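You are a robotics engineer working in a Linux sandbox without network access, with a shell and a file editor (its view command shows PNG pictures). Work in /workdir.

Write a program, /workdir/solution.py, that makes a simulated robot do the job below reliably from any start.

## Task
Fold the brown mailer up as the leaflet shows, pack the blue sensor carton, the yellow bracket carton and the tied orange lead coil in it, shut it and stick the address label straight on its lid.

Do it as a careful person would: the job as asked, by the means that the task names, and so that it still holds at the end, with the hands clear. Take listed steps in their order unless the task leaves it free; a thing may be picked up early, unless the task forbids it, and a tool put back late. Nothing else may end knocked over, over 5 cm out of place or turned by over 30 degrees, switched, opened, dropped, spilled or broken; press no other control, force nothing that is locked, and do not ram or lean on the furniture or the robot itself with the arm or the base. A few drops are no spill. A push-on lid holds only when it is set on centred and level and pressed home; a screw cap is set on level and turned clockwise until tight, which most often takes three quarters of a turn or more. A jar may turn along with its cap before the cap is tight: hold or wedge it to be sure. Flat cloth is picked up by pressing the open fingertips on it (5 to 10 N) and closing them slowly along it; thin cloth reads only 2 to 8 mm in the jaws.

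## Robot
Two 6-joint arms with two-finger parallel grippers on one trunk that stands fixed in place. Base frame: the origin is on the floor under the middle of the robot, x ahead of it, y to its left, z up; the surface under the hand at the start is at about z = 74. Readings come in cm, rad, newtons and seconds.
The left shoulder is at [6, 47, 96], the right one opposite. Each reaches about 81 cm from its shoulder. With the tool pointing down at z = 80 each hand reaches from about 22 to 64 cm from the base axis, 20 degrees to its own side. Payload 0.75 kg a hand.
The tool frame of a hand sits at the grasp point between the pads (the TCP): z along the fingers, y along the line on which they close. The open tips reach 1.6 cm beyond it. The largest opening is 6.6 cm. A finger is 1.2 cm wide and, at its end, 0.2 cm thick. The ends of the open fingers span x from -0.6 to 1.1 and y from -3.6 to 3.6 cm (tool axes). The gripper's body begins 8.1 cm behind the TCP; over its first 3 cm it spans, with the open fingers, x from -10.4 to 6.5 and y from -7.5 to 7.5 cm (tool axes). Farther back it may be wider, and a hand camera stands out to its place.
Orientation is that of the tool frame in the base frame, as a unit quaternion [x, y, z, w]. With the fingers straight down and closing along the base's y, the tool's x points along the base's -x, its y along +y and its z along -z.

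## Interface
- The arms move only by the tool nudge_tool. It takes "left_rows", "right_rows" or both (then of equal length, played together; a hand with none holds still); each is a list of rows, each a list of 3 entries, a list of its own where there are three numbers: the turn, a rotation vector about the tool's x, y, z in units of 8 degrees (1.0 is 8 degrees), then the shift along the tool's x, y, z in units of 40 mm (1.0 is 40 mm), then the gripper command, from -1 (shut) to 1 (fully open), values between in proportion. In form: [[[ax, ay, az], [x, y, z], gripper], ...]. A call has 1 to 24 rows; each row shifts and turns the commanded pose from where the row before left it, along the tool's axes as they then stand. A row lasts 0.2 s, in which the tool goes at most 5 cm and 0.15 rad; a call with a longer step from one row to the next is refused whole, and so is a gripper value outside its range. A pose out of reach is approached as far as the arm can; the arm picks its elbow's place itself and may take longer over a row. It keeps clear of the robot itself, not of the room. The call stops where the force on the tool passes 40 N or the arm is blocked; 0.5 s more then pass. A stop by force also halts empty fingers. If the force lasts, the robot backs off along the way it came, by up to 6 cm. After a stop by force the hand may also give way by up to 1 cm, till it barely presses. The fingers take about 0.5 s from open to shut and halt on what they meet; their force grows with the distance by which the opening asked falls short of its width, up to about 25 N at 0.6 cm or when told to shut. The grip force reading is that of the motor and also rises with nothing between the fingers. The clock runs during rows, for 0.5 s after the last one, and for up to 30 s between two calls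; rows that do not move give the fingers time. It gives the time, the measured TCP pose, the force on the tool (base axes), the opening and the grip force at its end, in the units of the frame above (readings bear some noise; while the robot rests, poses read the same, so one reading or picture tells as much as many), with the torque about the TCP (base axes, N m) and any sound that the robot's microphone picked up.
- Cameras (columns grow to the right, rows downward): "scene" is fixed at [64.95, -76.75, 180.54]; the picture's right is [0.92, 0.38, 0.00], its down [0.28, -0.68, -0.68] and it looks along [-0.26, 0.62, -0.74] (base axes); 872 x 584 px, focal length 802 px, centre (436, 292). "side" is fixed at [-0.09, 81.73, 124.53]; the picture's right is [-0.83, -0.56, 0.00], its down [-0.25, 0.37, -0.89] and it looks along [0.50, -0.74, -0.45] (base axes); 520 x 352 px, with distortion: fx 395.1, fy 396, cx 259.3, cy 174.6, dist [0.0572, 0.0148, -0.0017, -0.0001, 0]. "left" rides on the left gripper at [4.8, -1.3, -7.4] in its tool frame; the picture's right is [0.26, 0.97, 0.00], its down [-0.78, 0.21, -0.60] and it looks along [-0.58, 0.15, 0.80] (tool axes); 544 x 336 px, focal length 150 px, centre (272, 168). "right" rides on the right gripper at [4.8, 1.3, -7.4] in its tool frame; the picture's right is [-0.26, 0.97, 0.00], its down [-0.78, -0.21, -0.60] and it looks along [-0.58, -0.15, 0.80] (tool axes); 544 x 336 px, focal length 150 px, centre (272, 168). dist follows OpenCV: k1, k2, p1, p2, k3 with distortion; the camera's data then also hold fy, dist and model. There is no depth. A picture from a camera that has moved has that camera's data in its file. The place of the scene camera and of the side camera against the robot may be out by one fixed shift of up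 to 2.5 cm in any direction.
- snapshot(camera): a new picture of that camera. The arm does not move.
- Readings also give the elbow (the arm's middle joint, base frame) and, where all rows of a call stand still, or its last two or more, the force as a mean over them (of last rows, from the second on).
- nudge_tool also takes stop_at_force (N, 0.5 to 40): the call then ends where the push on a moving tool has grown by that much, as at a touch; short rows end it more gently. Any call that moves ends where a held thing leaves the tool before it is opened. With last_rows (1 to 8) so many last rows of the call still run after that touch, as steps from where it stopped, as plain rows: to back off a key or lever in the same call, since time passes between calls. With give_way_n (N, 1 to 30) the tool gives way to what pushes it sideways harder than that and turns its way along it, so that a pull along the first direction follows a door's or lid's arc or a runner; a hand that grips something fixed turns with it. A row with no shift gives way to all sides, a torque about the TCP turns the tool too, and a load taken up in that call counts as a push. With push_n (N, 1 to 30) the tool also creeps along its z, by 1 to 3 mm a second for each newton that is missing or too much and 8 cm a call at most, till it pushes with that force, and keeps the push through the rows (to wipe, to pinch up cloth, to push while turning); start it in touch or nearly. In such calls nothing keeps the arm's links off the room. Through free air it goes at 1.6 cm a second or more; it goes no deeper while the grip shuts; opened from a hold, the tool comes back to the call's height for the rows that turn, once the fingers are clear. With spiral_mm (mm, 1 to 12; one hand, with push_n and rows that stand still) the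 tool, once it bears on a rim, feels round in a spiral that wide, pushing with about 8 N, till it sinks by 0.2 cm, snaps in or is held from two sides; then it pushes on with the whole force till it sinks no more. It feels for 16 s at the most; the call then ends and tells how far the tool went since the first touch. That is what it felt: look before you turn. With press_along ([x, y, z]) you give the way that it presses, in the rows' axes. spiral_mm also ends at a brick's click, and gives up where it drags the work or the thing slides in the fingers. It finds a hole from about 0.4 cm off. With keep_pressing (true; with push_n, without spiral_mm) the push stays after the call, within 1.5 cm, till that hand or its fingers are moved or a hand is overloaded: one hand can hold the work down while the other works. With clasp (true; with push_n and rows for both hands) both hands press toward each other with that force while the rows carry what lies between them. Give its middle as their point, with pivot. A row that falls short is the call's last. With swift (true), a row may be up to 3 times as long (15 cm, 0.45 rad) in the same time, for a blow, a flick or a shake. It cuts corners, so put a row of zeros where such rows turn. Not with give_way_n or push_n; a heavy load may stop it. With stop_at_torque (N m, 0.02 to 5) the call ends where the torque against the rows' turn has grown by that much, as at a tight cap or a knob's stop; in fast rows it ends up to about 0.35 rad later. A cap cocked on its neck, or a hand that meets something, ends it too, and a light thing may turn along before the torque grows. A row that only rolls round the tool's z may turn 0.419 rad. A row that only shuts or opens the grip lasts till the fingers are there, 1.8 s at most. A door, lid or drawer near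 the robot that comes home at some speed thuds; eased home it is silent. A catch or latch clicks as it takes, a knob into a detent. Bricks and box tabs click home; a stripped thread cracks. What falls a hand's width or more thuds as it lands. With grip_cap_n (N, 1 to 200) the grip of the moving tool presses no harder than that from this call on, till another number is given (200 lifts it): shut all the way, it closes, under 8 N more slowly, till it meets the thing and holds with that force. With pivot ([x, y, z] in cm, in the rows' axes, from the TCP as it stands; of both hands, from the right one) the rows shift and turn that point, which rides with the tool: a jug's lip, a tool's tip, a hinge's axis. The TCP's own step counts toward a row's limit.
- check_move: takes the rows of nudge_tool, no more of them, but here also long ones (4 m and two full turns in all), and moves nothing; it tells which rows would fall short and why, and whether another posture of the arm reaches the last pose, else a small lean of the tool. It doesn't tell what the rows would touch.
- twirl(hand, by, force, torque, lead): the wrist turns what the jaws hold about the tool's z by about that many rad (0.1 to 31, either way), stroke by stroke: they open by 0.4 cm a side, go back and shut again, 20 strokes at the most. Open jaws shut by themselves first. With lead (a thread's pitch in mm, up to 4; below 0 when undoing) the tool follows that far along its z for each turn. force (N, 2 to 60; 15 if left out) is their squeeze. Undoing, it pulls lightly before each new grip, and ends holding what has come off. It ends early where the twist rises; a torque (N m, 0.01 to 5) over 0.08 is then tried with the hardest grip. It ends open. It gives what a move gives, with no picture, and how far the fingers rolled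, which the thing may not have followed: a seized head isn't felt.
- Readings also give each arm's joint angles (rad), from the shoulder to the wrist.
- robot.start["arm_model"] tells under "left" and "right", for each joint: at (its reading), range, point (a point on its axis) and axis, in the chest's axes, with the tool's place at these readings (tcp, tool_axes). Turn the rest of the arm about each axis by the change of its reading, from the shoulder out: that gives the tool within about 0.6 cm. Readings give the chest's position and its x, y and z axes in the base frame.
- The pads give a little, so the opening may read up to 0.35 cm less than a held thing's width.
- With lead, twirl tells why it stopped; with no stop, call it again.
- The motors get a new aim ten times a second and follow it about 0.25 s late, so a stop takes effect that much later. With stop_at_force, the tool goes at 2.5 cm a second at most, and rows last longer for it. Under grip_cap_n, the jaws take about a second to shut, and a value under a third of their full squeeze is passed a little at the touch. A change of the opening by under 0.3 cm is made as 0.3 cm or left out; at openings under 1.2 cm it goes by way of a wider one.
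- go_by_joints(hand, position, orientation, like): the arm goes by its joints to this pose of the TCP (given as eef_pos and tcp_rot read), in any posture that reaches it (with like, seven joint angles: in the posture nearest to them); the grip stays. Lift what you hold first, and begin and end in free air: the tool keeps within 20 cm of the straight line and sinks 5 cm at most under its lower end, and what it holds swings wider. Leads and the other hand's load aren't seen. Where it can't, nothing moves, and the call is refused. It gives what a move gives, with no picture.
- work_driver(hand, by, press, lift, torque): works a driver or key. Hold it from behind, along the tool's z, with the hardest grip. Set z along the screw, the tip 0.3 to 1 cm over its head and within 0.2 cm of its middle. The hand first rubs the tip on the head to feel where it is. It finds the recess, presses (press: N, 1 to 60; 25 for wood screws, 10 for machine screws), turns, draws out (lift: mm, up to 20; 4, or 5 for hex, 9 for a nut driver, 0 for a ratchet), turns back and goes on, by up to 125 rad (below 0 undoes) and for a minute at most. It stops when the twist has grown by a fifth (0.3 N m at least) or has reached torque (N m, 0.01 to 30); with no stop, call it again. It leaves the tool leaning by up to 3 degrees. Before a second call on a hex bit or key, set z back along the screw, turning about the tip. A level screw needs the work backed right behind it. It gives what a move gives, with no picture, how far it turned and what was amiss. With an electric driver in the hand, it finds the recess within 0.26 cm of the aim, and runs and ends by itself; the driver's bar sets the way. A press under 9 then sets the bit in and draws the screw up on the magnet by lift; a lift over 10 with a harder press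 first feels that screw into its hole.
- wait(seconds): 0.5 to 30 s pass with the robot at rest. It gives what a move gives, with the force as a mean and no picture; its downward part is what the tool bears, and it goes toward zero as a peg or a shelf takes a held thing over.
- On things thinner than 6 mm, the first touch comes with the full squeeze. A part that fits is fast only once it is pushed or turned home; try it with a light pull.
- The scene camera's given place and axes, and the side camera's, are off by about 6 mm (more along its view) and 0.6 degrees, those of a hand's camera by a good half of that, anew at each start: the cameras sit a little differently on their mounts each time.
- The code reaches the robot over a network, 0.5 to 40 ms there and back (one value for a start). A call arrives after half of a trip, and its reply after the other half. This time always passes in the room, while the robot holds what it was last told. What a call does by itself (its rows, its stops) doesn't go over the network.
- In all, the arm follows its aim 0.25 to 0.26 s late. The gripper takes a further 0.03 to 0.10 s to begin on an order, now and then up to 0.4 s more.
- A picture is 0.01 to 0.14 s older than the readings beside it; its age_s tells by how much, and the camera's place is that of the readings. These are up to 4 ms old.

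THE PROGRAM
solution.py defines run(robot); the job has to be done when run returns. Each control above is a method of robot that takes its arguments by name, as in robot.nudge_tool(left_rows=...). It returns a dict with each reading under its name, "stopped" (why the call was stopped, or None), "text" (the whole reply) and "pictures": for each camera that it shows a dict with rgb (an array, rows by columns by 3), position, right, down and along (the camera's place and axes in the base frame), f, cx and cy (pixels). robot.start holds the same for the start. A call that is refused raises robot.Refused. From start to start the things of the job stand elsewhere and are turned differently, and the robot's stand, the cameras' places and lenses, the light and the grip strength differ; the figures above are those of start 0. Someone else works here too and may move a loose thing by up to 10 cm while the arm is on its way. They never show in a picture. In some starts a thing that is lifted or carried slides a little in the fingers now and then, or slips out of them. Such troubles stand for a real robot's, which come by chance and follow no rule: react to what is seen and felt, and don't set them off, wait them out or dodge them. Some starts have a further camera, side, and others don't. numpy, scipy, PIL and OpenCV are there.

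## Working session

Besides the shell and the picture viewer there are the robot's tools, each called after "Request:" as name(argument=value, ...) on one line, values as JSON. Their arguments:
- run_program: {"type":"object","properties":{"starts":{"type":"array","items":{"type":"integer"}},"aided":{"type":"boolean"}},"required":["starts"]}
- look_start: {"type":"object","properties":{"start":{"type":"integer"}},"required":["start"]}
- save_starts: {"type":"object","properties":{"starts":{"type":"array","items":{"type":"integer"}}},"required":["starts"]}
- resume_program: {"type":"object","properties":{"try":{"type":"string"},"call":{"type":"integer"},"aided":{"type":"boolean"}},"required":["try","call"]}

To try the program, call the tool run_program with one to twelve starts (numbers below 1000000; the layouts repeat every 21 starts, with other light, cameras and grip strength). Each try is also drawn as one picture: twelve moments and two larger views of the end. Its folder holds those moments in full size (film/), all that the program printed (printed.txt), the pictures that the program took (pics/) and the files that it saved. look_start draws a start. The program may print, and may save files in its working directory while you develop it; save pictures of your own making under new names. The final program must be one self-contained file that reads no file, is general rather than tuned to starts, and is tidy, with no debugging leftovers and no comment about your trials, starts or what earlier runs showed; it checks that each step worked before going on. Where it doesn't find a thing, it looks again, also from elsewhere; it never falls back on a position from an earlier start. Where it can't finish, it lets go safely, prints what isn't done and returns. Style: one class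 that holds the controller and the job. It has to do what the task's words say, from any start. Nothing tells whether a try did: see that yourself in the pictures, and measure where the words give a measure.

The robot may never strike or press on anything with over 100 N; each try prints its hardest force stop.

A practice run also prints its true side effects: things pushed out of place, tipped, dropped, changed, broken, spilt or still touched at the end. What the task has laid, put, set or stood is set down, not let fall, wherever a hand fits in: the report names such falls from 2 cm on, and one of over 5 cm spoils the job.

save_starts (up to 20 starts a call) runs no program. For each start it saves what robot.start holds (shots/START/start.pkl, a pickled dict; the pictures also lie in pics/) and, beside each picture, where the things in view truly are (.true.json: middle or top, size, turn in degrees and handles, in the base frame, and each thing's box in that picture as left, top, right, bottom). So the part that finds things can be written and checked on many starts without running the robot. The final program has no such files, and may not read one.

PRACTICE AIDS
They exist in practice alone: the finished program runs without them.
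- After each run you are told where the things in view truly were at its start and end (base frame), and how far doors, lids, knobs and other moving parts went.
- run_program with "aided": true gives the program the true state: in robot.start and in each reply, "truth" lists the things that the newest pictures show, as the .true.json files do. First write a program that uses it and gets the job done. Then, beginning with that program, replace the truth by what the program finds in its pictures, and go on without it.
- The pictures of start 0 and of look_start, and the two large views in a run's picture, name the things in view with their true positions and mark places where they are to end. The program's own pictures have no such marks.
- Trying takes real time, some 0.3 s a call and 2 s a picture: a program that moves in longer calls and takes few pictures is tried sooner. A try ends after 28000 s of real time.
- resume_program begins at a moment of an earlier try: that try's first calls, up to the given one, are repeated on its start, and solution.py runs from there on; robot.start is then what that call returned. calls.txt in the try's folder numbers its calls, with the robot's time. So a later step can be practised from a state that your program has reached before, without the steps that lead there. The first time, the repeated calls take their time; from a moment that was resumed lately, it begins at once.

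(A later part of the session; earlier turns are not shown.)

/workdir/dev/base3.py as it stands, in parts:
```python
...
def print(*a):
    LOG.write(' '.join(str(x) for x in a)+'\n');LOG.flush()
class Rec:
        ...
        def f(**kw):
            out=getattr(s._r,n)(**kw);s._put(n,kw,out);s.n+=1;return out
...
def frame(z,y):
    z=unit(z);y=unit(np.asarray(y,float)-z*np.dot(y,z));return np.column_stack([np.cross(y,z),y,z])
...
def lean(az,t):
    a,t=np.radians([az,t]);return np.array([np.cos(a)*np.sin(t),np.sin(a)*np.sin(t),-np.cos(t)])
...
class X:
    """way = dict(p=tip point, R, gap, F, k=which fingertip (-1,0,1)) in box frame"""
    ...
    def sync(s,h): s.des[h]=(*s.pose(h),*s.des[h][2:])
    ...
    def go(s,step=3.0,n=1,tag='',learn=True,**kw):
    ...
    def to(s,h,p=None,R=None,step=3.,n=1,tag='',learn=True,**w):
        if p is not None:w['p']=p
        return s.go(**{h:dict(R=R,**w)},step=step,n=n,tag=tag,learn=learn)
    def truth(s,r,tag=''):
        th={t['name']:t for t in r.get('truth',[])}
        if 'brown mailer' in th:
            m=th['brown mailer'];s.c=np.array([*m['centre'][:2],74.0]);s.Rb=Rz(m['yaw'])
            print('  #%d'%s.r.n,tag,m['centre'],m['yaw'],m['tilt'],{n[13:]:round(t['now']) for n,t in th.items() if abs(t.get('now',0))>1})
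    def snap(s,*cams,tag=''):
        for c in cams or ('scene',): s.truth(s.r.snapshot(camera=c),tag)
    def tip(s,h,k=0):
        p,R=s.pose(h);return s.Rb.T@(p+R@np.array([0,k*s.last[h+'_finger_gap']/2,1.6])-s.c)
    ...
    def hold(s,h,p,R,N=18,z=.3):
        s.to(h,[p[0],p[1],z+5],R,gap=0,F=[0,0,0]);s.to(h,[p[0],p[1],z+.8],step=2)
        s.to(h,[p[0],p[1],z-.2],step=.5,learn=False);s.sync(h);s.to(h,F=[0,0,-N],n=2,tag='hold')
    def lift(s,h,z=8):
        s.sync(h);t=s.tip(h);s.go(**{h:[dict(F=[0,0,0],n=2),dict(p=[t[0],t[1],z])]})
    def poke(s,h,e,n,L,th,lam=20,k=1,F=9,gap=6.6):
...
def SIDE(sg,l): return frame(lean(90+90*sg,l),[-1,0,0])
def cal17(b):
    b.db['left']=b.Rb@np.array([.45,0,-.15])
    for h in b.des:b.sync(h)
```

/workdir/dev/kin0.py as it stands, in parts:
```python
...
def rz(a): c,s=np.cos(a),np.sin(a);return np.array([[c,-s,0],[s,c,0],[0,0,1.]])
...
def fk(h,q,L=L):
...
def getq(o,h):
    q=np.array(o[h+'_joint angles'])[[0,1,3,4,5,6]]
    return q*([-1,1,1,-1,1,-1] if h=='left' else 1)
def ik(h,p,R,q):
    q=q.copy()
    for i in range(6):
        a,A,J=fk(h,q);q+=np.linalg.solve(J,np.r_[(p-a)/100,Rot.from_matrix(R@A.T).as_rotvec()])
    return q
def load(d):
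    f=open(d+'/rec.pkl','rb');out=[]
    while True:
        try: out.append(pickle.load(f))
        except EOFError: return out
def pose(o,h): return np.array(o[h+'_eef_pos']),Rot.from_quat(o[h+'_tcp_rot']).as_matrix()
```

Request:
run_program(starts=[17], aided=true)

```text
start 17: the program ran to its end; ended at 46 s after 49 calls; force stops 0; side effects: pk box is still touched; picture: runs/011_start17/film.png
truly, at the start (base frame, cm): brown mailer middle [34.4, 3.7, 74.1], turned -70.0 degrees; blue sensor carton middle [29.4, 38.1, 74.9], turned 10.0 degrees; brown mailer inside top [34.8, 3.9, 74.3], turned -70.0 degrees; yellow bracket carton middle [45.1, 34.3, 74.9], turned 33.0 degrees; tied orange lead coil middle [55.9, 27.4, 74.8], turned -127.0 degrees; address label middle [49.5, -32.8, 81.5], turned -90.0 degrees; brown mailer right outer wall middle [38.7, -7.8, 74.1], turned to -0.0 degrees (shut 90.0, open 0.0); brown mailer front wall middle [26.4, 0.8, 74.1], turned to 0.0 degrees (shut 90.0, open 0.0); brown mailer right front ear middle [30.5, -10.0, 74.1], turned to -0.0 degrees (shut 90.0, open 0.0); brown mailer back wall middle [42.4, 6.7, 74.1], turned to -0.0 degrees (shut 90.0, open 0.0); brown mailer right wall top middle [39.8, -10.8, 74.1], turned to 0.0 degrees (shut 90.0, open 0.0); brown mailer right back ear middle [46.3, -4.1, 74.1], turned to 0.0 degrees (shut 90.0, open 0.0); brown mailer right inner wall middle [40.9, -13.8, 74.1], turned to 0.0 degrees (shut 90.0, open 0.0); brown mailer left outer wall middle [30.1, 15.2, 74.1], turned to -0.0 degrees (shut 90.0, open 0.0); brown mailer left front ear middle [22.5, 11.6, 74.1], turned to -0.0 degrees (shut 90.0, open 0.0); brown mailer lid middle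 [50.3, 9.6, 74.1], turned to -0.0 degrees (shut 90.0, open 0.0)
truly, at the end (base frame, cm): brown mailer middle [34.6, 3.7, 74.1], turned -69.0 degrees; blue sensor carton middle [29.4, 38.1, 74.9], turned 10.0 degrees; brown mailer inside top [34.9, 3.8, 74.3], turned -69.0 degrees; yellow bracket carton middle [45.1, 34.3, 74.9], turned 33.0 degrees; tied orange lead coil middle [55.9, 27.4, 74.8], turned -127.0 degrees; address label middle [49.5, -32.8, 81.5], turned -90.0 degrees; brown mailer right outer wall middle [38.9, -7.8, 74.2], turned to 0.0 degrees (shut 90.0, open 0.0); brown mailer left inner wall middle [29.8, 16.2, 79.7], turned to 92.4 degrees (shut 90.0, open 0.0); brown mailer right wall top middle [40.0, -10.8, 74.2], turned to -0.0 degrees (shut 90.0, open 0.0); brown mailer right back ear middle [46.5, -4.1, 74.2], turned to 0.0 degrees (shut 90.0, open 0.0); brown mailer right front ear middle [30.7, -10.0, 74.2], turned to 0.0 degrees (shut 90.0, open 0.0); brown mailer left wall top middle [29.4, 17.5, 77.1], turned to 2.5 degrees (shut 90.0, open 0.0); brown mailer back wall middle [42.6, 6.7, 74.1], turned to 0.0 degrees (shut 90.0, open 0.0); brown mailer front wall middle [26.6, 0.7, 74.2], turned to 0.1 degrees (shut 90.0, open 0.0); brown mailer left outer wall middle [30.4, 14.8, 75.6], turned to 28.8 degrees (shut 90.0, open 0.0); brown mailer right inner wall middle [41.1, -13.8, 74.2], turned to -0.0 degrees (shut 90.0, open 0.0)
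truly, parts that move: brown mailer right outer wall turns from 90 (shut) to 0 (open) degrees: -0 at the start, -0 to -0 on the way, 0 at the end; brown mailer front wall turns from 90 (shut) to 0 (open) degrees: 0 at the start, 0 to 0.1 on the way, 0.1 at the end; brown mailer right front ear turns from 90 (shut) to 0 (open) degrees: -0 at the start, -0 to -0 on the way, 0 at the end; brown mailer back wall turns from 90 (shut) to 0 (open) degrees: -0 at the start, -0 to -0 on the way, 0 at the end; brown mailer right wall top turns from 90 (shut) to 0 (open) degrees: 0 at the start, 0 to 0 on the way, -0 at the end; brown mailer right back ear turns from 90 (shut) to 0 (open) degrees: 0 at the start, 0 to 0 on the way, 0 at the end; brown mailer right inner wall turns from 90 (shut) to 0 (open) degrees: 0 at the start, 0 to 0 on the way, -0 at the end; brown mailer left outer wall turns from 90 (shut) to 0 (open) degrees: -0 at the start, -0.1 to 84.5 on the way, 28.8 at the end
```

```bash
cd /workdir; d=$(ls -d runs/* | tail -1); cut -c1-190 $d/log.txt
```

```text
  #0  [34.4, 3.7, 74.1] -70.0 0 {}
4 hold   t=5 r tip[5.79 0.19 0.21] err[-0.05  0.07 -0.1 ] F[ 2. -3. 20.] gap 0.0 
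   poke contact [0.05 0.19 0.  ] z 0.022221122365165796
12 arc    t=18 l tip[-14.79   0.26   6.15] err[-0.73  0.07 -0.28] F[-12.  -0.  15.] gap 6.59 
  #14 poked [34.5, 3.7, 74.1] -70.0 0 {'left inner wall': 29, 'left wall top': 1}
  #18 [-19.5, 0, 1.5] [34.5, 3.7, 74.1] -70.0 0 {'left inner wall': 30}
  #20 [-17.5, 0, 3.5] [34.5, 3.7, 74.1] -69.0 0 {'left inner wall': 49, 'left wall top': 7, 'left outer wall': 2}
  #22 [-15, 0, 6] [34.5, 3.7, 74.1] -69.0 0 {'left inner wall': 56, 'left wall top': 11, 'left outer wall': 23}
  #24 [-12, 0, 8] [34.5, 3.7, 74.1] -69.0 0 {'left inner wall': 56, 'left wall top': 11, 'left outer wall': 47}
  #26 [-9, 0, 9] [34.5, 3.7, 74.1] -69.0 0 {'left inner wall': 49, 'left wall top': 9, 'left outer wall': 71}
  #28 [-6.5, 0, 8] [34.5, 3.7, 74.1] -69.0 0 {'left inner wall': 66, 'left wall top': 13, 'left outer wall': 82}
  #30 [-5.8, 0, 6.4] [34.5, 3.7, 74.1] -69.0 0 {'left inner wall': 92, 'left wall top': 13, 'left outer wall': 84}
  #32 open [34.5, 3.7, 74.1] -69.0 0 {'left inner wall': 95, 'left outer wall': 32, 'left wall top': 8}
  #35 straddle [34.5, 3.7, 74.1] -69.0 0 {'left inner wall': 144, 'left outer wall': 34, 'left wall top': 8}
36 down   t=38 l tip[-8.38 -0.08  2.22] err[-0.4  -0.08 -0.28] F[-4. -1.  3.] gap 3.59 
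  #37 down [34.5, 3.7, 74.1] -69.0 0 {'left inner wall': 155, 'left outer wall': 26, 'left wall top': 12}
38 pinch  t=39 l tip[-8.88 -0.12  2.12] err[-0.35 -0.11 -0.38] F[5. 2. 0.] gap 2.19 
  #39 pinch [34.5, 3.7, 74.1] -69.0 0 {'left inner wall': 155, 'left outer wall': 19, 'left wall top': 11}
40 pinch  t=40 l tip[-9.29 -0.03  2.1 ] err[-0.35 -0.02 -0.4 ] F[ 5.  1. -2.] gap 1.35 
  #41 pinch [34.6, 3.7, 74.1] -69.0 0 {'left inner wall': 155, 'left outer wall': 20, 'left wall top': 11}
42 pinch  t=42 l tip[-9.5  -0.16  2.17] err[-0.32 -0.15 -0.33] F[ 5.  0. -1.] gap 1.03 
  #43 pinch [34.6, 3.7, 74.1] -69.0 0 {'left inner wall': 155, 'left outer wall': 21, 'left wall top': 10}
44 pinch  t=44 l tip[-9.91 -0.09  2.14] err[-0.28 -0.09 -0.36] F[ 5. -1. -0.] gap 0.0 
  #45 pinch [34.6, 3.7, 74.1] -69.0 0 {'left inner wall': 155, 'left outer wall': 19, 'left wall top': 10}
  #48 free [34.6, 3.7, 74.1] -69.0 0 {'left inner wall': 92, 'left wall top': 2, 'left outer wall': 29}
  #49 free [34.6, 3.7, 74.1] -69.0 0 {'left inner wall': 92, 'left wall top': 2, 'left outer wall': 29}
```

```bash
cd /workdir/dev; cat >> base3.py <<'E'
def Ru(d): return Rot.from_rotvec([np.radians(d),0,0]).as_matrix()
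def onback(u,r,th,off=0):
    return np.array([0,5.65,.15])+Ru(th)@[u,r,off]
E
cat > e8.py <<'E'
def run(robot):
    b=X(robot);b.truth(robot.start);cal17(b);h='left'
    b.hold('right',[7,16],frame(lean(150,45),[-1,0,0]))
    b.poke(h,[-13,18.8],[-1,0],4.8,80);b.snap(h,tag='poked')
    b.lift('right',5);b.hold('right',[6,0],SIDE(1,35),10)
    b.to(h,[-14.5,18.8,2],SIDE(-1,45),k=1);b.to(h,[-13,18.8,.7],k=1);b.to(h,[-10.5,18.8,.7],k=1,step=1)
    for u,r,th,l in ((-10,13,8,50),(-8.5,13,15,60),(-7,12,30,70),(-7,10,50,80),(-7,7,70,85),(-7.5,5,88,85)):
        R=Ru(th)@SIDE(-1,l)
        if th>60: R=Rot.from_rotvec(np.array([0,1,0])*np.radians(th-60)).as_matrix()@R
        b.to(h,onback(u,r,th,-.2),R,k=1,step=1.5,learn=False,tag='raise');b.snap('scene',tag=th)
    b.to(h,onback(-7.5,4.5,90),gap=0,n=8,tag='grip');b.snap('scene','side',tag='gripped')
    b.to(h,gap=6.6,n=4);b.snap('scene',tag='open')
    b.to(h,[-19,5.65,9]);b.snap('scene',tag='out');b.r.wait(seconds=3);b.snap('scene',tag='later')
E
cat base3.py e8.py > ../solution.py
```

```text
(no output)
```

Request:
run_program(starts=[17], aided=true)

```text
start 17: the program ran to its end; ended at 48 s after 43 calls; force stops 0; side effects: pk box is still touched; picture: runs/012_start17/film.png
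truly, at the start (base frame, cm): brown mailer middle [34.4, 3.7, 74.1], turned -70.0 degrees; blue sensor carton middle [29.4, 38.1, 74.9], turned 10.0 degrees; brown mailer inside top [34.8, 3.9, 74.3], turned -70.0 degrees; yellow bracket carton middle [45.1, 34.3, 74.9], turned 33.0 degrees; tied orange lead coil middle [55.9, 27.4, 74.8], turned -127.0 degrees; address label middle [49.5, -32.8, 81.5], turned -90.0 degrees; brown mailer right outer wall middle [38.7, -7.8, 74.1], turned to -0.0 degrees (shut 90.0, open 0.0); brown mailer front wall middle [26.4, 0.8, 74.1], turned to 0.0 degrees (shut 90.0, open 0.0); brown mailer right front ear middle [30.5, -10.0, 74.1], turned to -0.0 degrees (shut 90.0, open 0.0); brown mailer back wall middle [42.4, 6.7, 74.1], turned to -0.0 degrees (shut 90.0, open 0.0); brown mailer right wall top middle [39.8, -10.8, 74.1], turned to 0.0 degrees (shut 90.0, open 0.0); brown mailer right back ear middle [46.3, -4.1, 74.1], turned to 0.0 degrees (shut 90.0, open 0.0); brown mailer right inner wall middle [40.9, -13.8, 74.1], turned to 0.0 degrees (shut 90.0, open 0.0); brown mailer left outer wall middle [30.1, 15.2, 74.1], turned to -0.0 degrees (shut 90.0, open 0.0); brown mailer left front ear middle [22.5, 11.6, 74.1], turned to -0.0 degrees (shut 90.0, open 0.0); brown mailer lid middle [50.3, 9.6, 74.1], turned to -0.0 degrees (shut 90.0, open 0.0)
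truly, at the end (base frame, cm): brown mailer middle [34.5, 3.2, 74.1], turned -69.0 degrees; blue sensor carton middle [29.4, 38.1, 74.9], turned 10.0 degrees; brown mailer inside top [34.9, 3.4, 74.3], turned -69.0 degrees; yellow bracket carton middle [45.1, 34.3, 74.9], turned 33.0 degrees; tied orange lead coil middle [55.9, 27.4, 74.8], turned -127.0 degrees; address label middle [49.5, -32.8, 81.5], turned -90.0 degrees; brown mailer right outer wall middle [39.0, -8.2, 74.2], turned to 0.0 degrees (shut 90.0, open 0.0); brown mailer right wall top middle [40.1, -11.2, 74.2], turned to -0.0 degrees (shut 90.0, open 0.0); brown mailer right back ear middle [46.5, -4.5, 74.2], turned to 0.2 degrees (shut 90.0, open 0.0); brown mailer right front ear middle [30.8, -10.5, 74.2], turned to 0.0 degrees (shut 90.0, open 0.0); brown mailer back wall middle [42.5, 6.3, 74.1], turned to 0.0 degrees (shut 90.0, open 0.0); brown mailer front wall middle [26.6, 0.1, 74.2], turned to 0.0 degrees (shut 90.0, open 0.0); brown mailer left inner wall middle [27.8, 20.6, 74.2], turned to -0.0 degrees (shut 90.0, open 0.0); brown mailer right inner wall middle [41.3, -14.2, 74.2], turned to -0.0 degrees (shut 90.0, open 0.0); brown mailer left wall top middle [28.9, 17.7, 74.2], turned to -0.0 degrees (shut 90.0, open 0.0); brown mailer left back ear middle [38.2, 17.0, 74.2], turned to -0.0 degrees (shut 90.0, open 0.0)
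truly, parts that move: brown mailer right outer wall turns from 90 (shut) to 0 (open) degrees: -0 at the start, -0 to -0 on the way, 0 at the end; brown mailer front wall turns from 90 (shut) to 0 (open) degrees: 0 at the start, 0 to 0 on the way, 0 at the end; brown mailer right front ear turns from 90 (shut) to 0 (open) degrees: -0 at the start, -0 to -0 on the way, 0 at the end; brown mailer back wall turns from 90 (shut) to 0 (open) degrees: -0 at the start, -0.1 to -0 on the way, 0 at the end; brown mailer right wall top turns from 90 (shut) to 0 (open) degrees: 0 at the start, 0 to 0 on the way, -0 at the end; brown mailer right back ear turns from 90 (shut) to 0 (open) degrees: 0 at the start, 0 to 0.2 on the way, 0.2 at the end; brown mailer right inner wall turns from 90 (shut) to 0 (open) degrees: 0 at the start, 0 to 0 on the way, -0 at the end; brown mailer left outer wall turns from 90 (shut) to 0 (open) degrees: -0 at the start, -0 to -0 on the way, 0 at the end
```

```bash
cd /workdir; d=$(ls -d runs/* | tail -1); cut -c1-190 $d/log.txt; python3 sheet.py last scene 4 0.75 200,40,620,440
```

```text
  #0  [34.4, 3.7, 74.1] -70.0 0 {}
4 hold   t=6 r tip[ 6.52 16.21  0.5 ] err[-0.2   0.07 -0.05] F[ 1. -1. 19.] gap 0.0 
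   poke contact [0.13 0.19 0.02] z -0.009342255953457085
12 arc    t=19 l tip[-5.97 17.85  4.7 ] err[-0.12 -1.11 -1.16] F[-4. -3.  1.] gap 6.59 
  #14 poked [34.5, 3.2, 74.2] -69.0 0 {}
19 hold   t=27 r tip[5.88 0.26 0.19] err[-0.07  0.08 -0.14] F[ 3. -4. 10.] gap 0.0 
23 raise  t=32 l tip[-7.95 18.15  3.99] err[-0.07 -0.05 -0.27] F[ 2.  3. -4.] gap 6.59 
  #24 8 [34.5, 3.2, 74.1] -69.0 0 {}
25 raise  t=33 l tip[-6.87 17.54  5.95] err[-0.02  0.02 -0.12] F[1. 2. 2.] gap 6.59 
  #26 15 [34.5, 3.2, 74.1] -69.0 0 {}
27 raise  t=34 l tip[-5.86 14.69  8.55] err[ 0.01  0.09 -0.11] F[1. 1. 2.] gap 6.59 
  #28 30 [34.5, 3.2, 74.1] -69.0 0 {}
29 raise  t=36 l tip[-6.4   9.94  9.73] err[ 0.03  0.19 -0.03] F[0. 1. 2.] gap 6.59 
  #30 50 [34.5, 3.2, 74.1] -69.0 0 {}
31 raise  t=37 l tip[-6.62  5.36  7.71] err[-0.1   0.21 -0.  ] F[ 1.  2. -4.] gap 6.59 
  #32 70 [34.5, 3.2, 74.1] -69.0 0 {}
33 raise  t=39 l tip[-7.26  3.03  5.13] err[-0.06  0.28  0.03] F[ 2.  2. -3.] gap 6.59 
  #34 88 [34.5, 3.2, 74.1] -69.0 0 {}
35 grip   t=41 l tip[-7.49  5.81  4.58] err[ 0.01  0.16 -0.06] F[-2. -0.  2.] gap 0.0 
  #36 gripped [34.5, 3.2, 74.1] -69.0 0 {}
  #37 gripped [34.5, 3.2, 74.1] -69.0 0 {}
  #39 open [34.5, 3.2, 74.1] -69.0 0 {}
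  #41 out [34.5, 3.2, 74.1] -69.0 0 {}
  #43 later [34.5, 3.2, 74.1] -69.0 0 {}
/workdir/runs/012_start17 10
```

View /workdir/v/s.png

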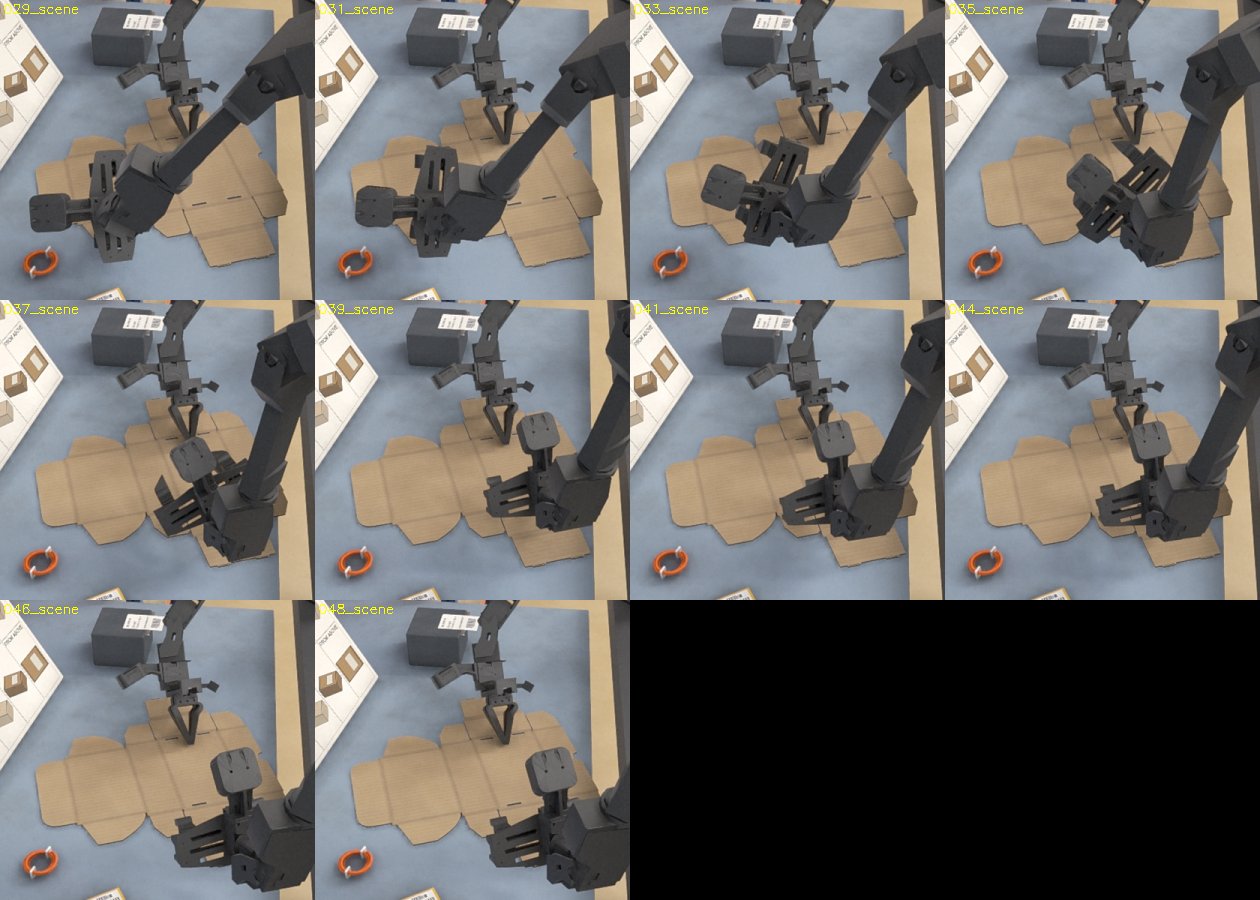

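```bash
cd /workdir/dev; sed -i "s/b.hold('right',\[7,16\],frame(lean(150,45),\[-1,0,0\]))/b.hold('right',[7,14.5],frame(lean(150,37),lean(150,90)),22)/" e8.py; sed -i "s/b.snap(h,tag='poked')/b.snap(h,tag='poked')/" e8.py; cat base3.py e8.py > ../solution.py; head -4 e8.py
```

```text
def run(robot):
    b=X(robot);b.truth(robot.start);cal17(b);h='left'
    b.hold('right',[7,14.5],frame(lean(150,37),lean(150,90)),22)
    b.poke(h,[-13,18.8],[-1,0],4.8,80);b.snap(h,tag='poked')
```

Request:
run_program(starts=[17], aided=true)

```text
start 17: the program ran to its end; ended at 48 s after 44 calls; force stops 0; side effects: pk box is still touched; picture: runs/013_start17/film.png
truly, at the start (base frame, cm): brown mailer middle [34.4, 3.7, 74.1], turned -70.0 degrees; blue sensor carton middle [29.4, 38.1, 74.9], turned 10.0 degrees; brown mailer inside top [34.8, 3.9, 74.3], turned -70.0 degrees; yellow bracket carton middle [45.1, 34.3, 74.9], turned 33.0 degrees; tied orange lead coil middle [55.9, 27.4, 74.8], turned -127.0 degrees; address label middle [49.5, -32.8, 81.5], turned -90.0 degrees; brown mailer right outer wall middle [38.7, -7.8, 74.1], turned to -0.0 degrees (shut 90.0, open 0.0); brown mailer front wall middle [26.4, 0.8, 74.1], turned to 0.0 degrees (shut 90.0, open 0.0); brown mailer right front ear middle [30.5, -10.0, 74.1], turned to -0.0 degrees (shut 90.0, open 0.0); brown mailer back wall middle [42.4, 6.7, 74.1], turned to -0.0 degrees (shut 90.0, open 0.0); brown mailer right wall top middle [39.8, -10.8, 74.1], turned to 0.0 degrees (shut 90.0, open 0.0); brown mailer right back ear middle [46.3, -4.1, 74.1], turned to 0.0 degrees (shut 90.0, open 0.0); brown mailer right inner wall middle [40.9, -13.8, 74.1], turned to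 0.0 degrees (shut 90.0, open 0.0); brown mailer left outer wall middle [30.1, 15.2, 74.1], turned to -0.0 degrees (shut 90.0, open 0.0); brown mailer left front ear middle [22.5, 11.6, 74.1], turned to -0.0 degrees (shut 90.0, open 0.0); brown mailer lid middle [50.3, 9.6, 74.1], turned to -0.0 degrees (shut 90.0, open 0.0)
truly, at the end (base frame, cm): brown mailer middle [34.6, 3.8, 74.1], turned -70.0 degrees; blue sensor carton middle [29.4, 38.1, 74.9], turned 10.0 degrees; brown mailer inside top [34.9, 4.0, 74.3], turned -70.0 degrees; yellow bracket carton middle [45.1, 34.3, 74.9], turned 33.0 degrees; tied orange lead coil middle [55.9, 27.4, 74.8], turned -127.0 degrees; address label middle [49.5, -32.8, 81.5], turned -90.0 degrees; brown mailer right outer wall middle [38.7, -7.7, 74.2], turned to 0.0 degrees (shut 90.0, open 0.0); brown mailer right wall top middle [39.9, -10.7, 74.2], turned to -0.0 degrees (shut 90.0, open 0.0); brown mailer right back ear middle [46.4, -4.1, 74.2], turned to 0.2 degrees (shut 90.0, open 0.0); brown mailer right front ear middle [30.6, -9.8, 74.2], turned to 0.0 degrees (shut 90.0, open 0.0); brown mailer back wall middle [42.6, 6.8, 74.1], turned to 0.0 degrees (shut 90.0, open 0.0); brown mailer front wall middle [26.5, 0.9, 74.2], turned to 0.0 degrees (shut 90.0, open 0.0); brown mailer left inner wall middle [28.2, 21.4, 74.2], turned to -0.0 degrees (shut 90.0, open 0.0); brown mailer right inner wall middle [40.9, -13.7, 74.2], turned to -0.0 degrees (shut 90.0, open 0.0); brown mailer left wall top middle [29.3, 18.4, 74.2], turned to -0.0 degrees (shut 90.0, open 0.0); brown mailer left back ear middle [38.5, 17.5, 74.2], turned to 0.0 degrees (shut 90.0, open 0.0)
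truly, parts that move: brown mailer right outer wall turns from 90 (shut) to 0 (open) degrees: -0 at the start, -0 to -0 on the way, 0 at the end; brown mailer front wall turns from 90 (shut) to 0 (open) degrees: 0 at the start, 0 to 0 on the way, 0 at the end; brown mailer right front ear turns from 90 (shut) to 0 (open) degrees: -0 at the start, -0 to -0 on the way, 0 at the end; brown mailer back wall turns from 90 (shut) to 0 (open) degrees: -0 at the start, -0.1 to -0 on the way, 0 at the end; brown mailer right wall top turns from 90 (shut) to 0 (open) degrees: 0 at the start, 0 to 0 on the way, -0 at the end; brown mailer right back ear turns from 90 (shut) to 0 (open) degrees: 0 at the start, 0 to 0.2 on the way, 0.2 at the end; brown mailer right inner wall turns from 90 (shut) to 0 (open) degrees: 0 at the start, 0 to 0 on the way, -0 at the end; brown mailer left outer wall turns from 90 (shut) to 0 (open) degrees: -0 at the start, -0 to 0.1 on the way, 0.1 at the end
```

```bash
cd /workdir; d=$(ls -d runs/* | tail -1); cut -c1-190 $d/log.txt; python3 sheet.py last scene 5 0.6 200,40,620,440
```

```text
  #0  [34.4, 3.7, 74.1] -70.0 0 {}
4 hold   t=5 r tip[ 6.77 14.33  0.07] err[ 0.    0.04 -0.04] F[-1.  3. 19.] gap 0.0 
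   poke contact [0.11 0.2  0.01] z 0.0072824334498722
13 arc    t=20 l tip[-5.73 17.8   4.7 ] err[ 0.13 -1.16 -1.16] F[-3. -3.  0.] gap 6.59 
  #15 poked [34.5, 3.8, 74.2] -70.0 0 {'left lid wing': 4}
20 hold   t=28 r tip[5.94 0.29 0.2 ] err[-0.01  0.05 -0.07] F[ 2. -5. 12.] gap 0.0 
24 raise  t=32 l tip[-7.92 18.25  4.04] err[-0.04  0.06 -0.21] F[ 3.  4. -4.] gap 6.59 
  #25 8 [34.5, 3.8, 74.1] -70.0 0 {'left lid wing': 4}
26 raise  t=33 l tip[-6.93 17.7   6.01] err[-0.08  0.18 -0.06] F[-1.  1.  2.] gap 6.59 
  #27 15 [34.5, 3.8, 74.1] -70.0 0 {'left lid wing': 4}
28 raise  t=34 l tip[-5.94 14.91  8.64] err[-0.06  0.3  -0.02] F[1. 2. 2.] gap 6.59 
  #29 30 [34.5, 3.8, 74.1] -70.0 0 {'left lid wing': 4}
30 raise  t=36 l tip[-6.48 10.18  9.78] err[-0.05  0.42  0.01] F[1. 1. 2.] gap 6.59 
  #31 50 [34.5, 3.8, 74.1] -70.0 0 {'left lid wing': 4}
32 raise  t=37 l tip[-6.59  5.58  7.78] err[-0.07  0.42  0.07] F[ 1.  1. -3.] gap 6.59 
  #33 70 [34.5, 3.8, 74.1] -70.0 0 {}
34 raise  t=39 l tip[-7.39  3.16  5.09] err[-0.19  0.4  -0.01] F[ 1.  2. -4.] gap 6.59 
  #35 88 [34.5, 3.8, 74.1] -70.0 0 {}
36 grip   t=41 l tip[-7.52  6.06  4.62] err[-0.02  0.4  -0.02] F[-3. -2.  2.] gap 0.0 
  #37 gripped [34.5, 3.8, 74.1] -70.0 0 {}
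  #38 gripped [34.5, 3.8, 74.1] -70.0 0 {}
  #40 open [34.6, 3.8, 74.1] -70.0 0 {}
  #42 out [34.6, 3.8, 74.1] -70.0 0 {}
  #44 later [34.6, 3.8, 74.1] -70.0 0 {}
/workdir/runs/013_start17 10
```

```bash
cd /workdir/dev; cat > e9.py <<'E'
def poke2(s,h,e,n,L,th,lam=20,k=1,F=9,gap=6.6):
        e=np.array([*e,0.]);n=np.array([*n,0.]);az=np.degrees(np.arctan2(-n[1],-n[0]));R=frame(lean(az,lam),n*k)
        s.to(h,e+n*1.2+UP*4,R,gap=gap,F=[0,0,0],k=k);s.to(h,e+n*1.0+UP*.8,step=1.5,k=k)
        for z in (0,-.25,-.5):
            s.to(h,e+n*1.0+UP*z,k=k,learn=False,step=.5)
            if s.tip(h,k)[2]>z+.13 and s.last[h+'_force'][2]>6:break
        z=s.tip(h,k)[2]+.03
        s.go(**{h:[dict(p=e+n*1.+UP*z,k=k,n=2),dict(p=e+n*.2+UP*z,k=k,n=3)]},learn=False)
        for d in np.arange(-.1,-1,-.25):
            s.to(h,e+n*d+UP*z,k=k,learn=False,n=2)
            if (s.tip(h,k)-e)@n>d+.2:break
        c=s.tip(h,k);o=c-n*L;print('   poke contact',c-e,'z',z,'F',F,'lam',lam)
        for a in np.radians([0,3,6,10,15,20,25,30,40,50]):
            r=np.cos(a)*n+np.sin(a)*UP
            s.to(h,o+L*r,k=k,F=-F*r,n=2,learn=False)
            t=s.tip(h,k)-o;f=s.Rb.T@s.last[h+'_force'];th={x['name']:x.get('now') for x in s.r.snapshot(camera=h)['truth']}
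            print('  a',round(np.degrees(a)),'ang',round(np.degrees(np.arctan2(t[2],t@n)),1),'rad',round(np.hypot(t[2],t@n)-L,2),'v',round(t[1],2),'Fr',round(f@r,1),np.round(f),th.get('brown mailer left lid wing'))
        s.sync(h);t=s.tip(h,k)
        s.go(**{h:[dict(F=[0,0,0],n=2),dict(p=t+n*3.5+UP*.3,k=k,step=1.5)]})
def run(robot):
    b=X(robot);b.truth(robot.start);cal17(b);h='left'
    b.hold('right',[7,14.5],frame(lean(150,37),lean(150,90)),25)
    poke2(b,h,[-13,18.8],[-1,0],4.8,80);b.snap(h,tag='poked')
E
cat base3.py e9.py > ../solution.py
```

```text
(no output)
```

Request:
run_program(starts=[17], aided=true)

```text
start 17: the program ran to its end; ended at 27 s after 34 calls; force stops 0; side effects: pk box lid is still touched; picture: runs/014_start17/film.png
truly, at the start (base frame, cm): brown mailer middle [34.4, 3.7, 74.1], turned -70.0 degrees; blue sensor carton middle [29.4, 38.1, 74.9], turned 10.0 degrees; brown mailer inside top [34.8, 3.9, 74.3], turned -70.0 degrees; yellow bracket carton middle [45.1, 34.3, 74.9], turned 33.0 degrees; tied orange lead coil middle [55.9, 27.4, 74.8], turned -127.0 degrees; address label middle [49.5, -32.8, 81.5], turned -90.0 degrees; brown mailer right outer wall middle [38.7, -7.8, 74.1], turned to -0.0 degrees (shut 90.0, open 0.0); brown mailer front wall middle [26.4, 0.8, 74.1], turned to 0.0 degrees (shut 90.0, open 0.0); brown mailer right front ear middle [30.5, -10.0, 74.1], turned to -0.0 degrees (shut 90.0, open 0.0); brown mailer back wall middle [42.4, 6.7, 74.1], turned to -0.0 degrees (shut 90.0, open 0.0); brown mailer right wall top middle [39.8, -10.8, 74.1], turned to 0.0 degrees (shut 90.0, open 0.0); brown mailer right back ear middle [46.3, -4.1, 74.1], turned to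 0.0 degrees (shut 90.0, open 0.0); brown mailer right inner wall middle [40.9, -13.8, 74.1], turned to 0.0 degrees (shut 90.0, open 0.0); brown mailer left outer wall middle [30.1, 15.2, 74.1], turned to -0.0 degrees (shut 90.0, open 0.0); brown mailer left front ear middle [22.5, 11.6, 74.1], turned to -0.0 degrees (shut 90.0, open 0.0); brown mailer lid middle [50.3, 9.6, 74.1], turned to -0.0 degrees (shut 90.0, open 0.0)
truly, at the end (base frame, cm): brown mailer middle [34.4, 3.7, 74.2], turned -70.0 degrees; blue sensor carton middle [29.4, 38.1, 74.9], turned 10.0 degrees; brown mailer inside top [34.8, 3.9, 74.3], turned -70.0 degrees; yellow bracket carton middle [45.1, 34.3, 74.9], turned 33.0 degrees; tied orange lead coil middle [55.9, 27.4, 74.8], turned -127.0 degrees; address label middle [49.5, -32.8, 81.5], turned -90.0 degrees; brown mailer right lid wing middle [54.0, -0.2, 74.2], turned to 0.5 degrees (shut 90.0, open 0.0); brown mailer left lid wing middle [47.0, 19.2, 74.2], turned to -0.0 degrees (shut 90.0, open 0.0); brown mailer right back ear middle [46.3, -4.2, 74.2], turned to 0.2 degrees (shut 90.0, open 0.0); brown mailer lid middle [50.4, 9.5, 74.1], turned to 0.1 degrees (shut 90.0, open 0.0); brown mailer back wall middle [42.5, 6.6, 74.1], turned to -0.1 degrees (shut 90.0, open 0.0); brown mailer left back ear middle [38.5, 17.4, 74.2], turned to 0.0 degrees (shut 90.0, open 0.0); brown mailer tuck flap middle [57.9, 12.2, 74.2], turned to 0.1 degrees (shut 90.0, open 0.0); brown mailer right outer wall middle [38.6, -7.8, 74.2], turned to 0.0 degrees (shut 90.0, open 0.0); brown mailer right wall top middle [39.7, -10.8, 74.2], turned to -0.0 degrees (shut 90.0, open 0.0); brown mailer left outer wall middle [30.3, 15.2, 74.2],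 turned to -0.0 degrees (shut 90.0, open 0.0)
truly, parts that move: brown mailer right outer wall turns from 90 (shut) to 0 (open) degrees: -0 at the start, -0 to -0 on the way, 0 at the end; brown mailer front wall turns from 90 (shut) to 0 (open) degrees: 0 at the start, 0 to 0 on the way, 0 at the end; brown mailer right front ear turns from 90 (shut) to 0 (open) degrees: -0 at the start, -0 to -0 on the way, -0 at the end; brown mailer back wall turns from 90 (shut) to 0 (open) degrees: -0 at the start, -0.1 to -0 on the way, -0.1 at the end; brown mailer right wall top turns from 90 (shut) to 0 (open) degrees: 0 at the start, 0 to 0 on the way, -0 at the end; brown mailer right back ear turns from 90 (shut) to 0 (open) degrees: 0 at the start, 0 to 0.2 on the way, 0.2 at the end; brown mailer right inner wall turns from 90 (shut) to 0 (open) degrees: 0 at the start, 0 to 0 on the way, -0 at the end; brown mailer left outer wall turns from 90 (shut) to 0 (open) degrees: -0 at the start, -0 to -0 on the way, -0 at the end
```

```bash
cd /workdir; d=$(ls -d runs/* | tail -1); cut -c1-190 $d/log.txt; python3 sheet.py last left 4 1.3 240,70,460,250
```

```text
  #0  [34.4, 3.7, 74.1] -70.0 0 {}
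4 hold   t=5 r tip[ 6.81 14.52  0.09] err[ 0.03 -0.   -0.19] F[-0.  0. 22.] gap 0.0 
   poke contact [ 0.18  0.1  -0.02] z 0.00491419141464064 F 9 lam 20
  a 0 ang -0.0 rad -0.16 v 0.21 Fr 10.8 [-11.   2.   4.] 0.0
  a 3 ang -0.0 rad -0.18 v 0.2 Fr 7.8 [-8.  4. -1.] 0.0
  a 6 ang -0.0 rad -0.14 v 0.04 Fr 6.7 [-7.  5. -2.] 0.0
  a 10 ang 1.6 rad -0.17 v 0.01 Fr 4.3 [-5.  6. -3.] 1.3
  a 15 ang 6.5 rad -0.19 v -0.04 Fr 7.9 [-9.  3. -3.] 6.3
  a 20 ang 9.6 rad -0.17 v -0.05 Fr 8.1 [-9.  2. -2.] 8.9
  a 25 ang 13.1 rad -0.17 v -0.11 Fr 9.4 [-12.   3.  -3.] 12.3
  a 30 ang 41.0 rad -1.96 v -2.11 Fr -1.3 [ 1.  1. -2.] -0.0
  a 40 ang 48.6 rad -1.7 v -2.05 Fr -2.1 [ 0. -1. -3.] -0.0
  a 50 ang 55.4 rad -1.46 v -1.81 Fr -0.8 [-0. -0. -1.] -0.0
  #34 poked [34.4, 3.7, 74.2] -70.0 0 {}
/workdir/runs/014_start17 11
```

View /workdir/v/s.png

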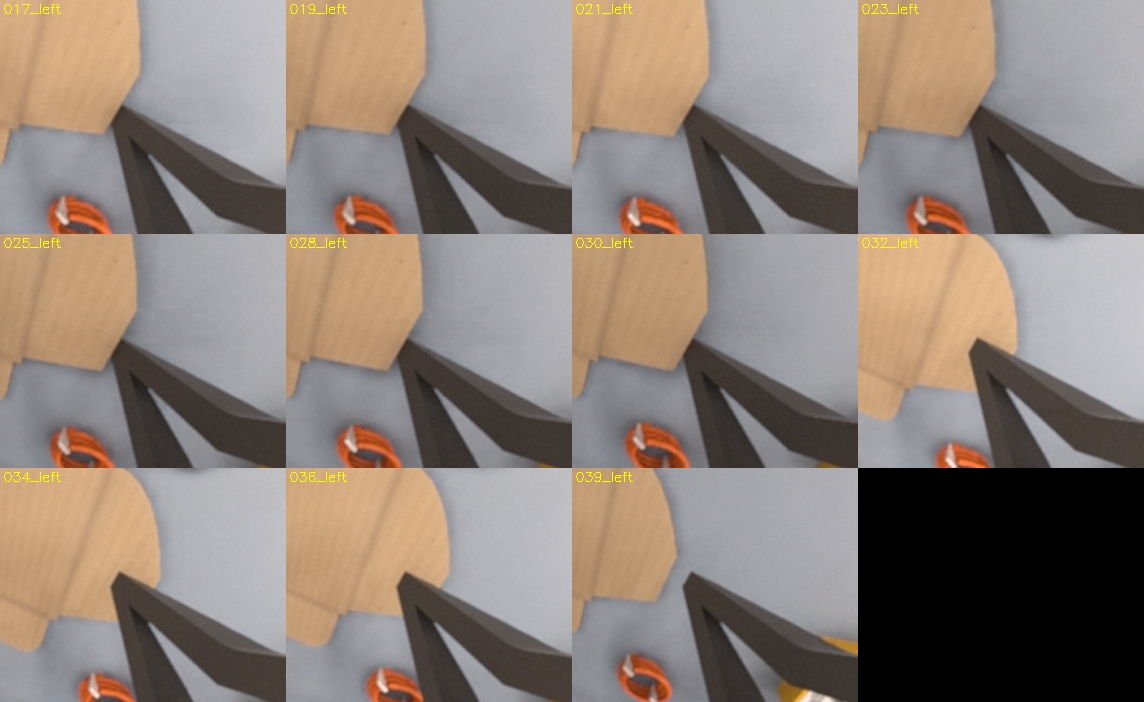

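```bash
cd /workdir/dev; python3 - <<'E'
from kin0 import *
KP=np.array([43,265,227,78,37,10.4])
rec=load('../runs/014_start17');Rb=rz(np.radians(-70))
for i in(8,9,10,11,12,14,16,18,20,22,24):
    n,kw,o=rec[i]
    if n!='nudge_tool':continue
    q=ik('left',*pose(o,'left'),getq(o,'left'));p,R,J=fk('left',q);Jv=Rb.T@J[:3]
    C=Jv@np.diag(1/KP)@Jv.T*100
    if i==12:print(np.linalg.inv(C),np.linalg.eigh(C),Jv)
    w=np.r_[o['left_force'],o['left_ft_torque']]
    print(i,np.round(q,4),'tau',np.round(J.T@w,2),np.round(Rb.T@w[:3],1),np.round(Rb.T@w[3:],2))
E
```

```text
8 [-0.452  0.64   1.706 -0.448  0.586 -0.451] tau [ 0.92 -2.98 -0.67  0.21  0.37  0.03] [-3.5 -0.2  7.8] [-0.12  0.35 -0.07]
9 [-0.466  0.652  1.677 -0.429  0.596 -0.486] tau [0.11 0.13 1.3  0.21 0.68 0.07] [-3.6 -2.4  1.3] [ 0.03 -0.03 -0.06]
10 [-0.47   0.659  1.665 -0.421  0.6   -0.497] tau [ 0.23 -0.25  0.98  0.19  0.57  0.06] [-3.5 -2.   1.9] [ 0.04 -0.04 -0.05]
11 [-0.469  0.662  1.66  -0.424  0.608 -0.493] tau [ 1.15 -0.24  1.86  0.42  0.98 -0.05] [-6.9 -2.6  3.2] [0.02 0.09 0.06]
[[ 7.983  4.31  -6.706]
 [ 4.31   4.525 -4.784]
 [-6.706 -4.784 13.92 ]] EighResult(eigenvalues=array([0.048, 0.247, 0.624]), eigenvectors=array([[-0.526,  0.666, -0.529],
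       [-0.365,  0.385,  0.847],
       [ 0.768,  0.639,  0.041]])) [[-0.308 -0.141 -0.286 -0.095 -0.091 -0.   ]
 [ 0.397 -0.132 -0.268  0.055 -0.175  0.   ]
 [ 0.    -0.5   -0.268 -0.034 -0.031  0.   ]]
12 [-0.469  0.665  1.653 -0.415  0.614 -0.506] tau [ 1.06 -0.58  3.06  0.52  1.83 -0.1 ] [-10.3  -5.6   5.9] [-0.01  0.24  0.1 ]
```

```bash
cd /workdir/dev; cat > t2.py <<'E'
from kin0 import *
import sys
KP=np.array([43,265,227,78,37,10.4]);FR=np.array([.26,2.1,1.8,.16,.15,.04])
rec=load(sys.argv[1]);Rb=rz(np.radians(-70));h='left'
cp,cR=pose(rec[0][2],h);q0=None
for i,(n,kw,o) in enumerate(rec):
    if n!='nudge_tool' or h+'_rows' not in kw:continue
    for r in kw[h+'_rows']:
        cp=cp+cR@np.array(r[1])*4;cR=cR@Rot.from_rotvec(np.array(r[0])*np.radians(8)).as_matrix()
    q=ik(h,*pose(o,h),getq(o,h));qc=ik(h,cp,cR,q);p,R,J=fk(h,q)
    w=np.r_[o[h+'_force'],o[h+'_ft_torque']];tau=J.T@w
    lev=R@[0,3.3,1.6]/100;Jt=J[:3]+np.cross(J[3:].T,lev).T;t2=-KP*(qc-q)
    f=np.linalg.lstsq(Jt.T/FR[:,None],t2/FR,rcond=None)[0]
    print(i,'dq',np.round((q-(q if q0 is None else q0))*1e3).astype(int),'tau',np.round(tau,1),'Ke',np.round(t2,1),'f',np.round(Rb.T@f,1));q0=q
E
python3 t2.py ../runs/014_start17
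```

```text
5 dq [0 0 0 0 0 0] tau [-0.5  0.8  1.6  0.   0.8 -0.1] Ke [-0.1 -2.1  1.5  0.5  0.3 -0. ] f [-1.5 -0.8 -1.4]
6 dq [ -5  74  -3 -45 -71  45] tau [-0.2  0.2  1.1  0.1  0.6 -0. ] Ke [ 0.3 -1.7  0.9  0.2  0.3 -0. ] f [-2.2 -0.8  2.5]
7 dq [  0  18   2 -14 -18  20] tau [ 1.  -1.4 -0.4  0.2  0.  -0. ] Ke [ 0.3 -1.5 -2.2 -0.   0.3  0. ] f [-1.7 -0.6  5.6]
8 dq [ 0  0  0  0  0 -2] tau [ 0.9 -3.  -0.7  0.2  0.4  0. ] Ke [ 0.3 -3.  -2.2  0.3  0.4  0. ] f [-2.8 -0.9  5.6]
9 dq [-14  12 -28  19   9 -35] tau [0.1 0.1 1.3 0.2 0.7 0.1] Ke [ 0.3 -1.9  1.3  0.1  0.  -0. ] f [-1.   0.   1.7]
10 dq [ -4   7 -12   8   4 -11] tau [ 0.2 -0.2  1.   0.2  0.6  0.1] Ke [ 0.3 -1.4  1.   0.4  0.  -0. ] f [-1.3  0.1  0.1]
11 dq [ 1  3 -5 -3  8  3] tau [ 1.2 -0.2  1.9  0.4  1.  -0. ] Ke [ 0.5 -1.9  1.9 -0.1  0.2  0.1] f [-1.5 -0.   2.7]
12 dq [ -1   3  -6   8   6 -13] tau [ 1.1 -0.6  3.1  0.5  1.8 -0.1] Ke [ 0.6 -2.3  2.5  0.2  0.3  0. ] f [-2.5 -0.2  1.7]
13 dq [ -3  -1   4   4 -19   6] tau [ 4.2 -0.2  2.   1.2  0.9 -0. ] Ke [ 2.4  4.2 -0.5  2.3  0.8 -0.1] f [-9.   0.7 -9.7]
15 dq [0 0 0 0 1 1] tau [4.  1.2 1.6 1.1 0.2 0.1] Ke [ 2.4  5.5 -0.7  1.7  0.4  0. ] f [ -6.1   2.3 -10.7]
17 dq [-2 -1  1  5  4 -7] tau [ 3.9  1.5  1.4  1.2 -0.1  0.2] Ke [ 2.3  6.3 -0.4  1.8  0.3 -0. ] f [ -5.8   2.4 -12.8]
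19 dq [-1 -4  2  2  0 -1] tau [ 3.8  1.7  0.9  1.1 -0.4  0.1] Ke [2.2 6.7 0.2 1.5 0.  0. ] f [ -4.1   3.4 -14.2]
21 dq [ -1  -7  -5   8  15 -13] tau [3.9 2.2 2.5 1.3 0.4 0.1] Ke [ 2.2  6.5  3.2  1.6  0.2 -0. ] f [ -4.7   2.9 -16.1]
23 dq [-1 -4 -3  6 10 -5] tau [3.8 2.2 2.8 1.4 0.6 0.1] Ke [2.2 6.6 3.3 1.6 0.1 0. ] f [ -4.1   3.2 -16.8]
25 dq [ -3  -4  -5  10  11 -11] tau [4.6 2.6 3.3 1.6 0.8 0.1] Ke [2.6 6.5 3.4 1.8 0.1 0. ] f [ -5.    3.6 -16.7]
27 dq [-58  -9 -15 -14   7  -8] tau [ 0.   0.7  0.1  0.1 -0.1  0.1] Ke [ 0.1  4.8  1.6  0.1 -0.1  0.1] f [ 1.4  1.2 -9.8]
29 dq [  0  -2 -17  16  26 -30] tau [-0.5  1.4  0.8  0.   0.1  0. ] Ke [ 0.1  4.8  1.5  0.1 -0.   0. ] f [ 0.7  0.6 -8.2]
31 dq [  0   0 -19  18  19 -27] tau [ 0.1  0.7  0.5  0.   0.  -0. ] Ke [ 0.1  4.1  2.1  0.3 -0.2 -0. ] f [ 1.1  1.1 -9.2]
33 dq [ 50 -64 128 -42 -37  90] tau [ 0.1  0.4 -1.1 -0.1 -0.7 -0. ] Ke [-0.2  5.  -2.3  0.2  0.3 -0.1] f [-0.4 -0.9 -5. ]
```

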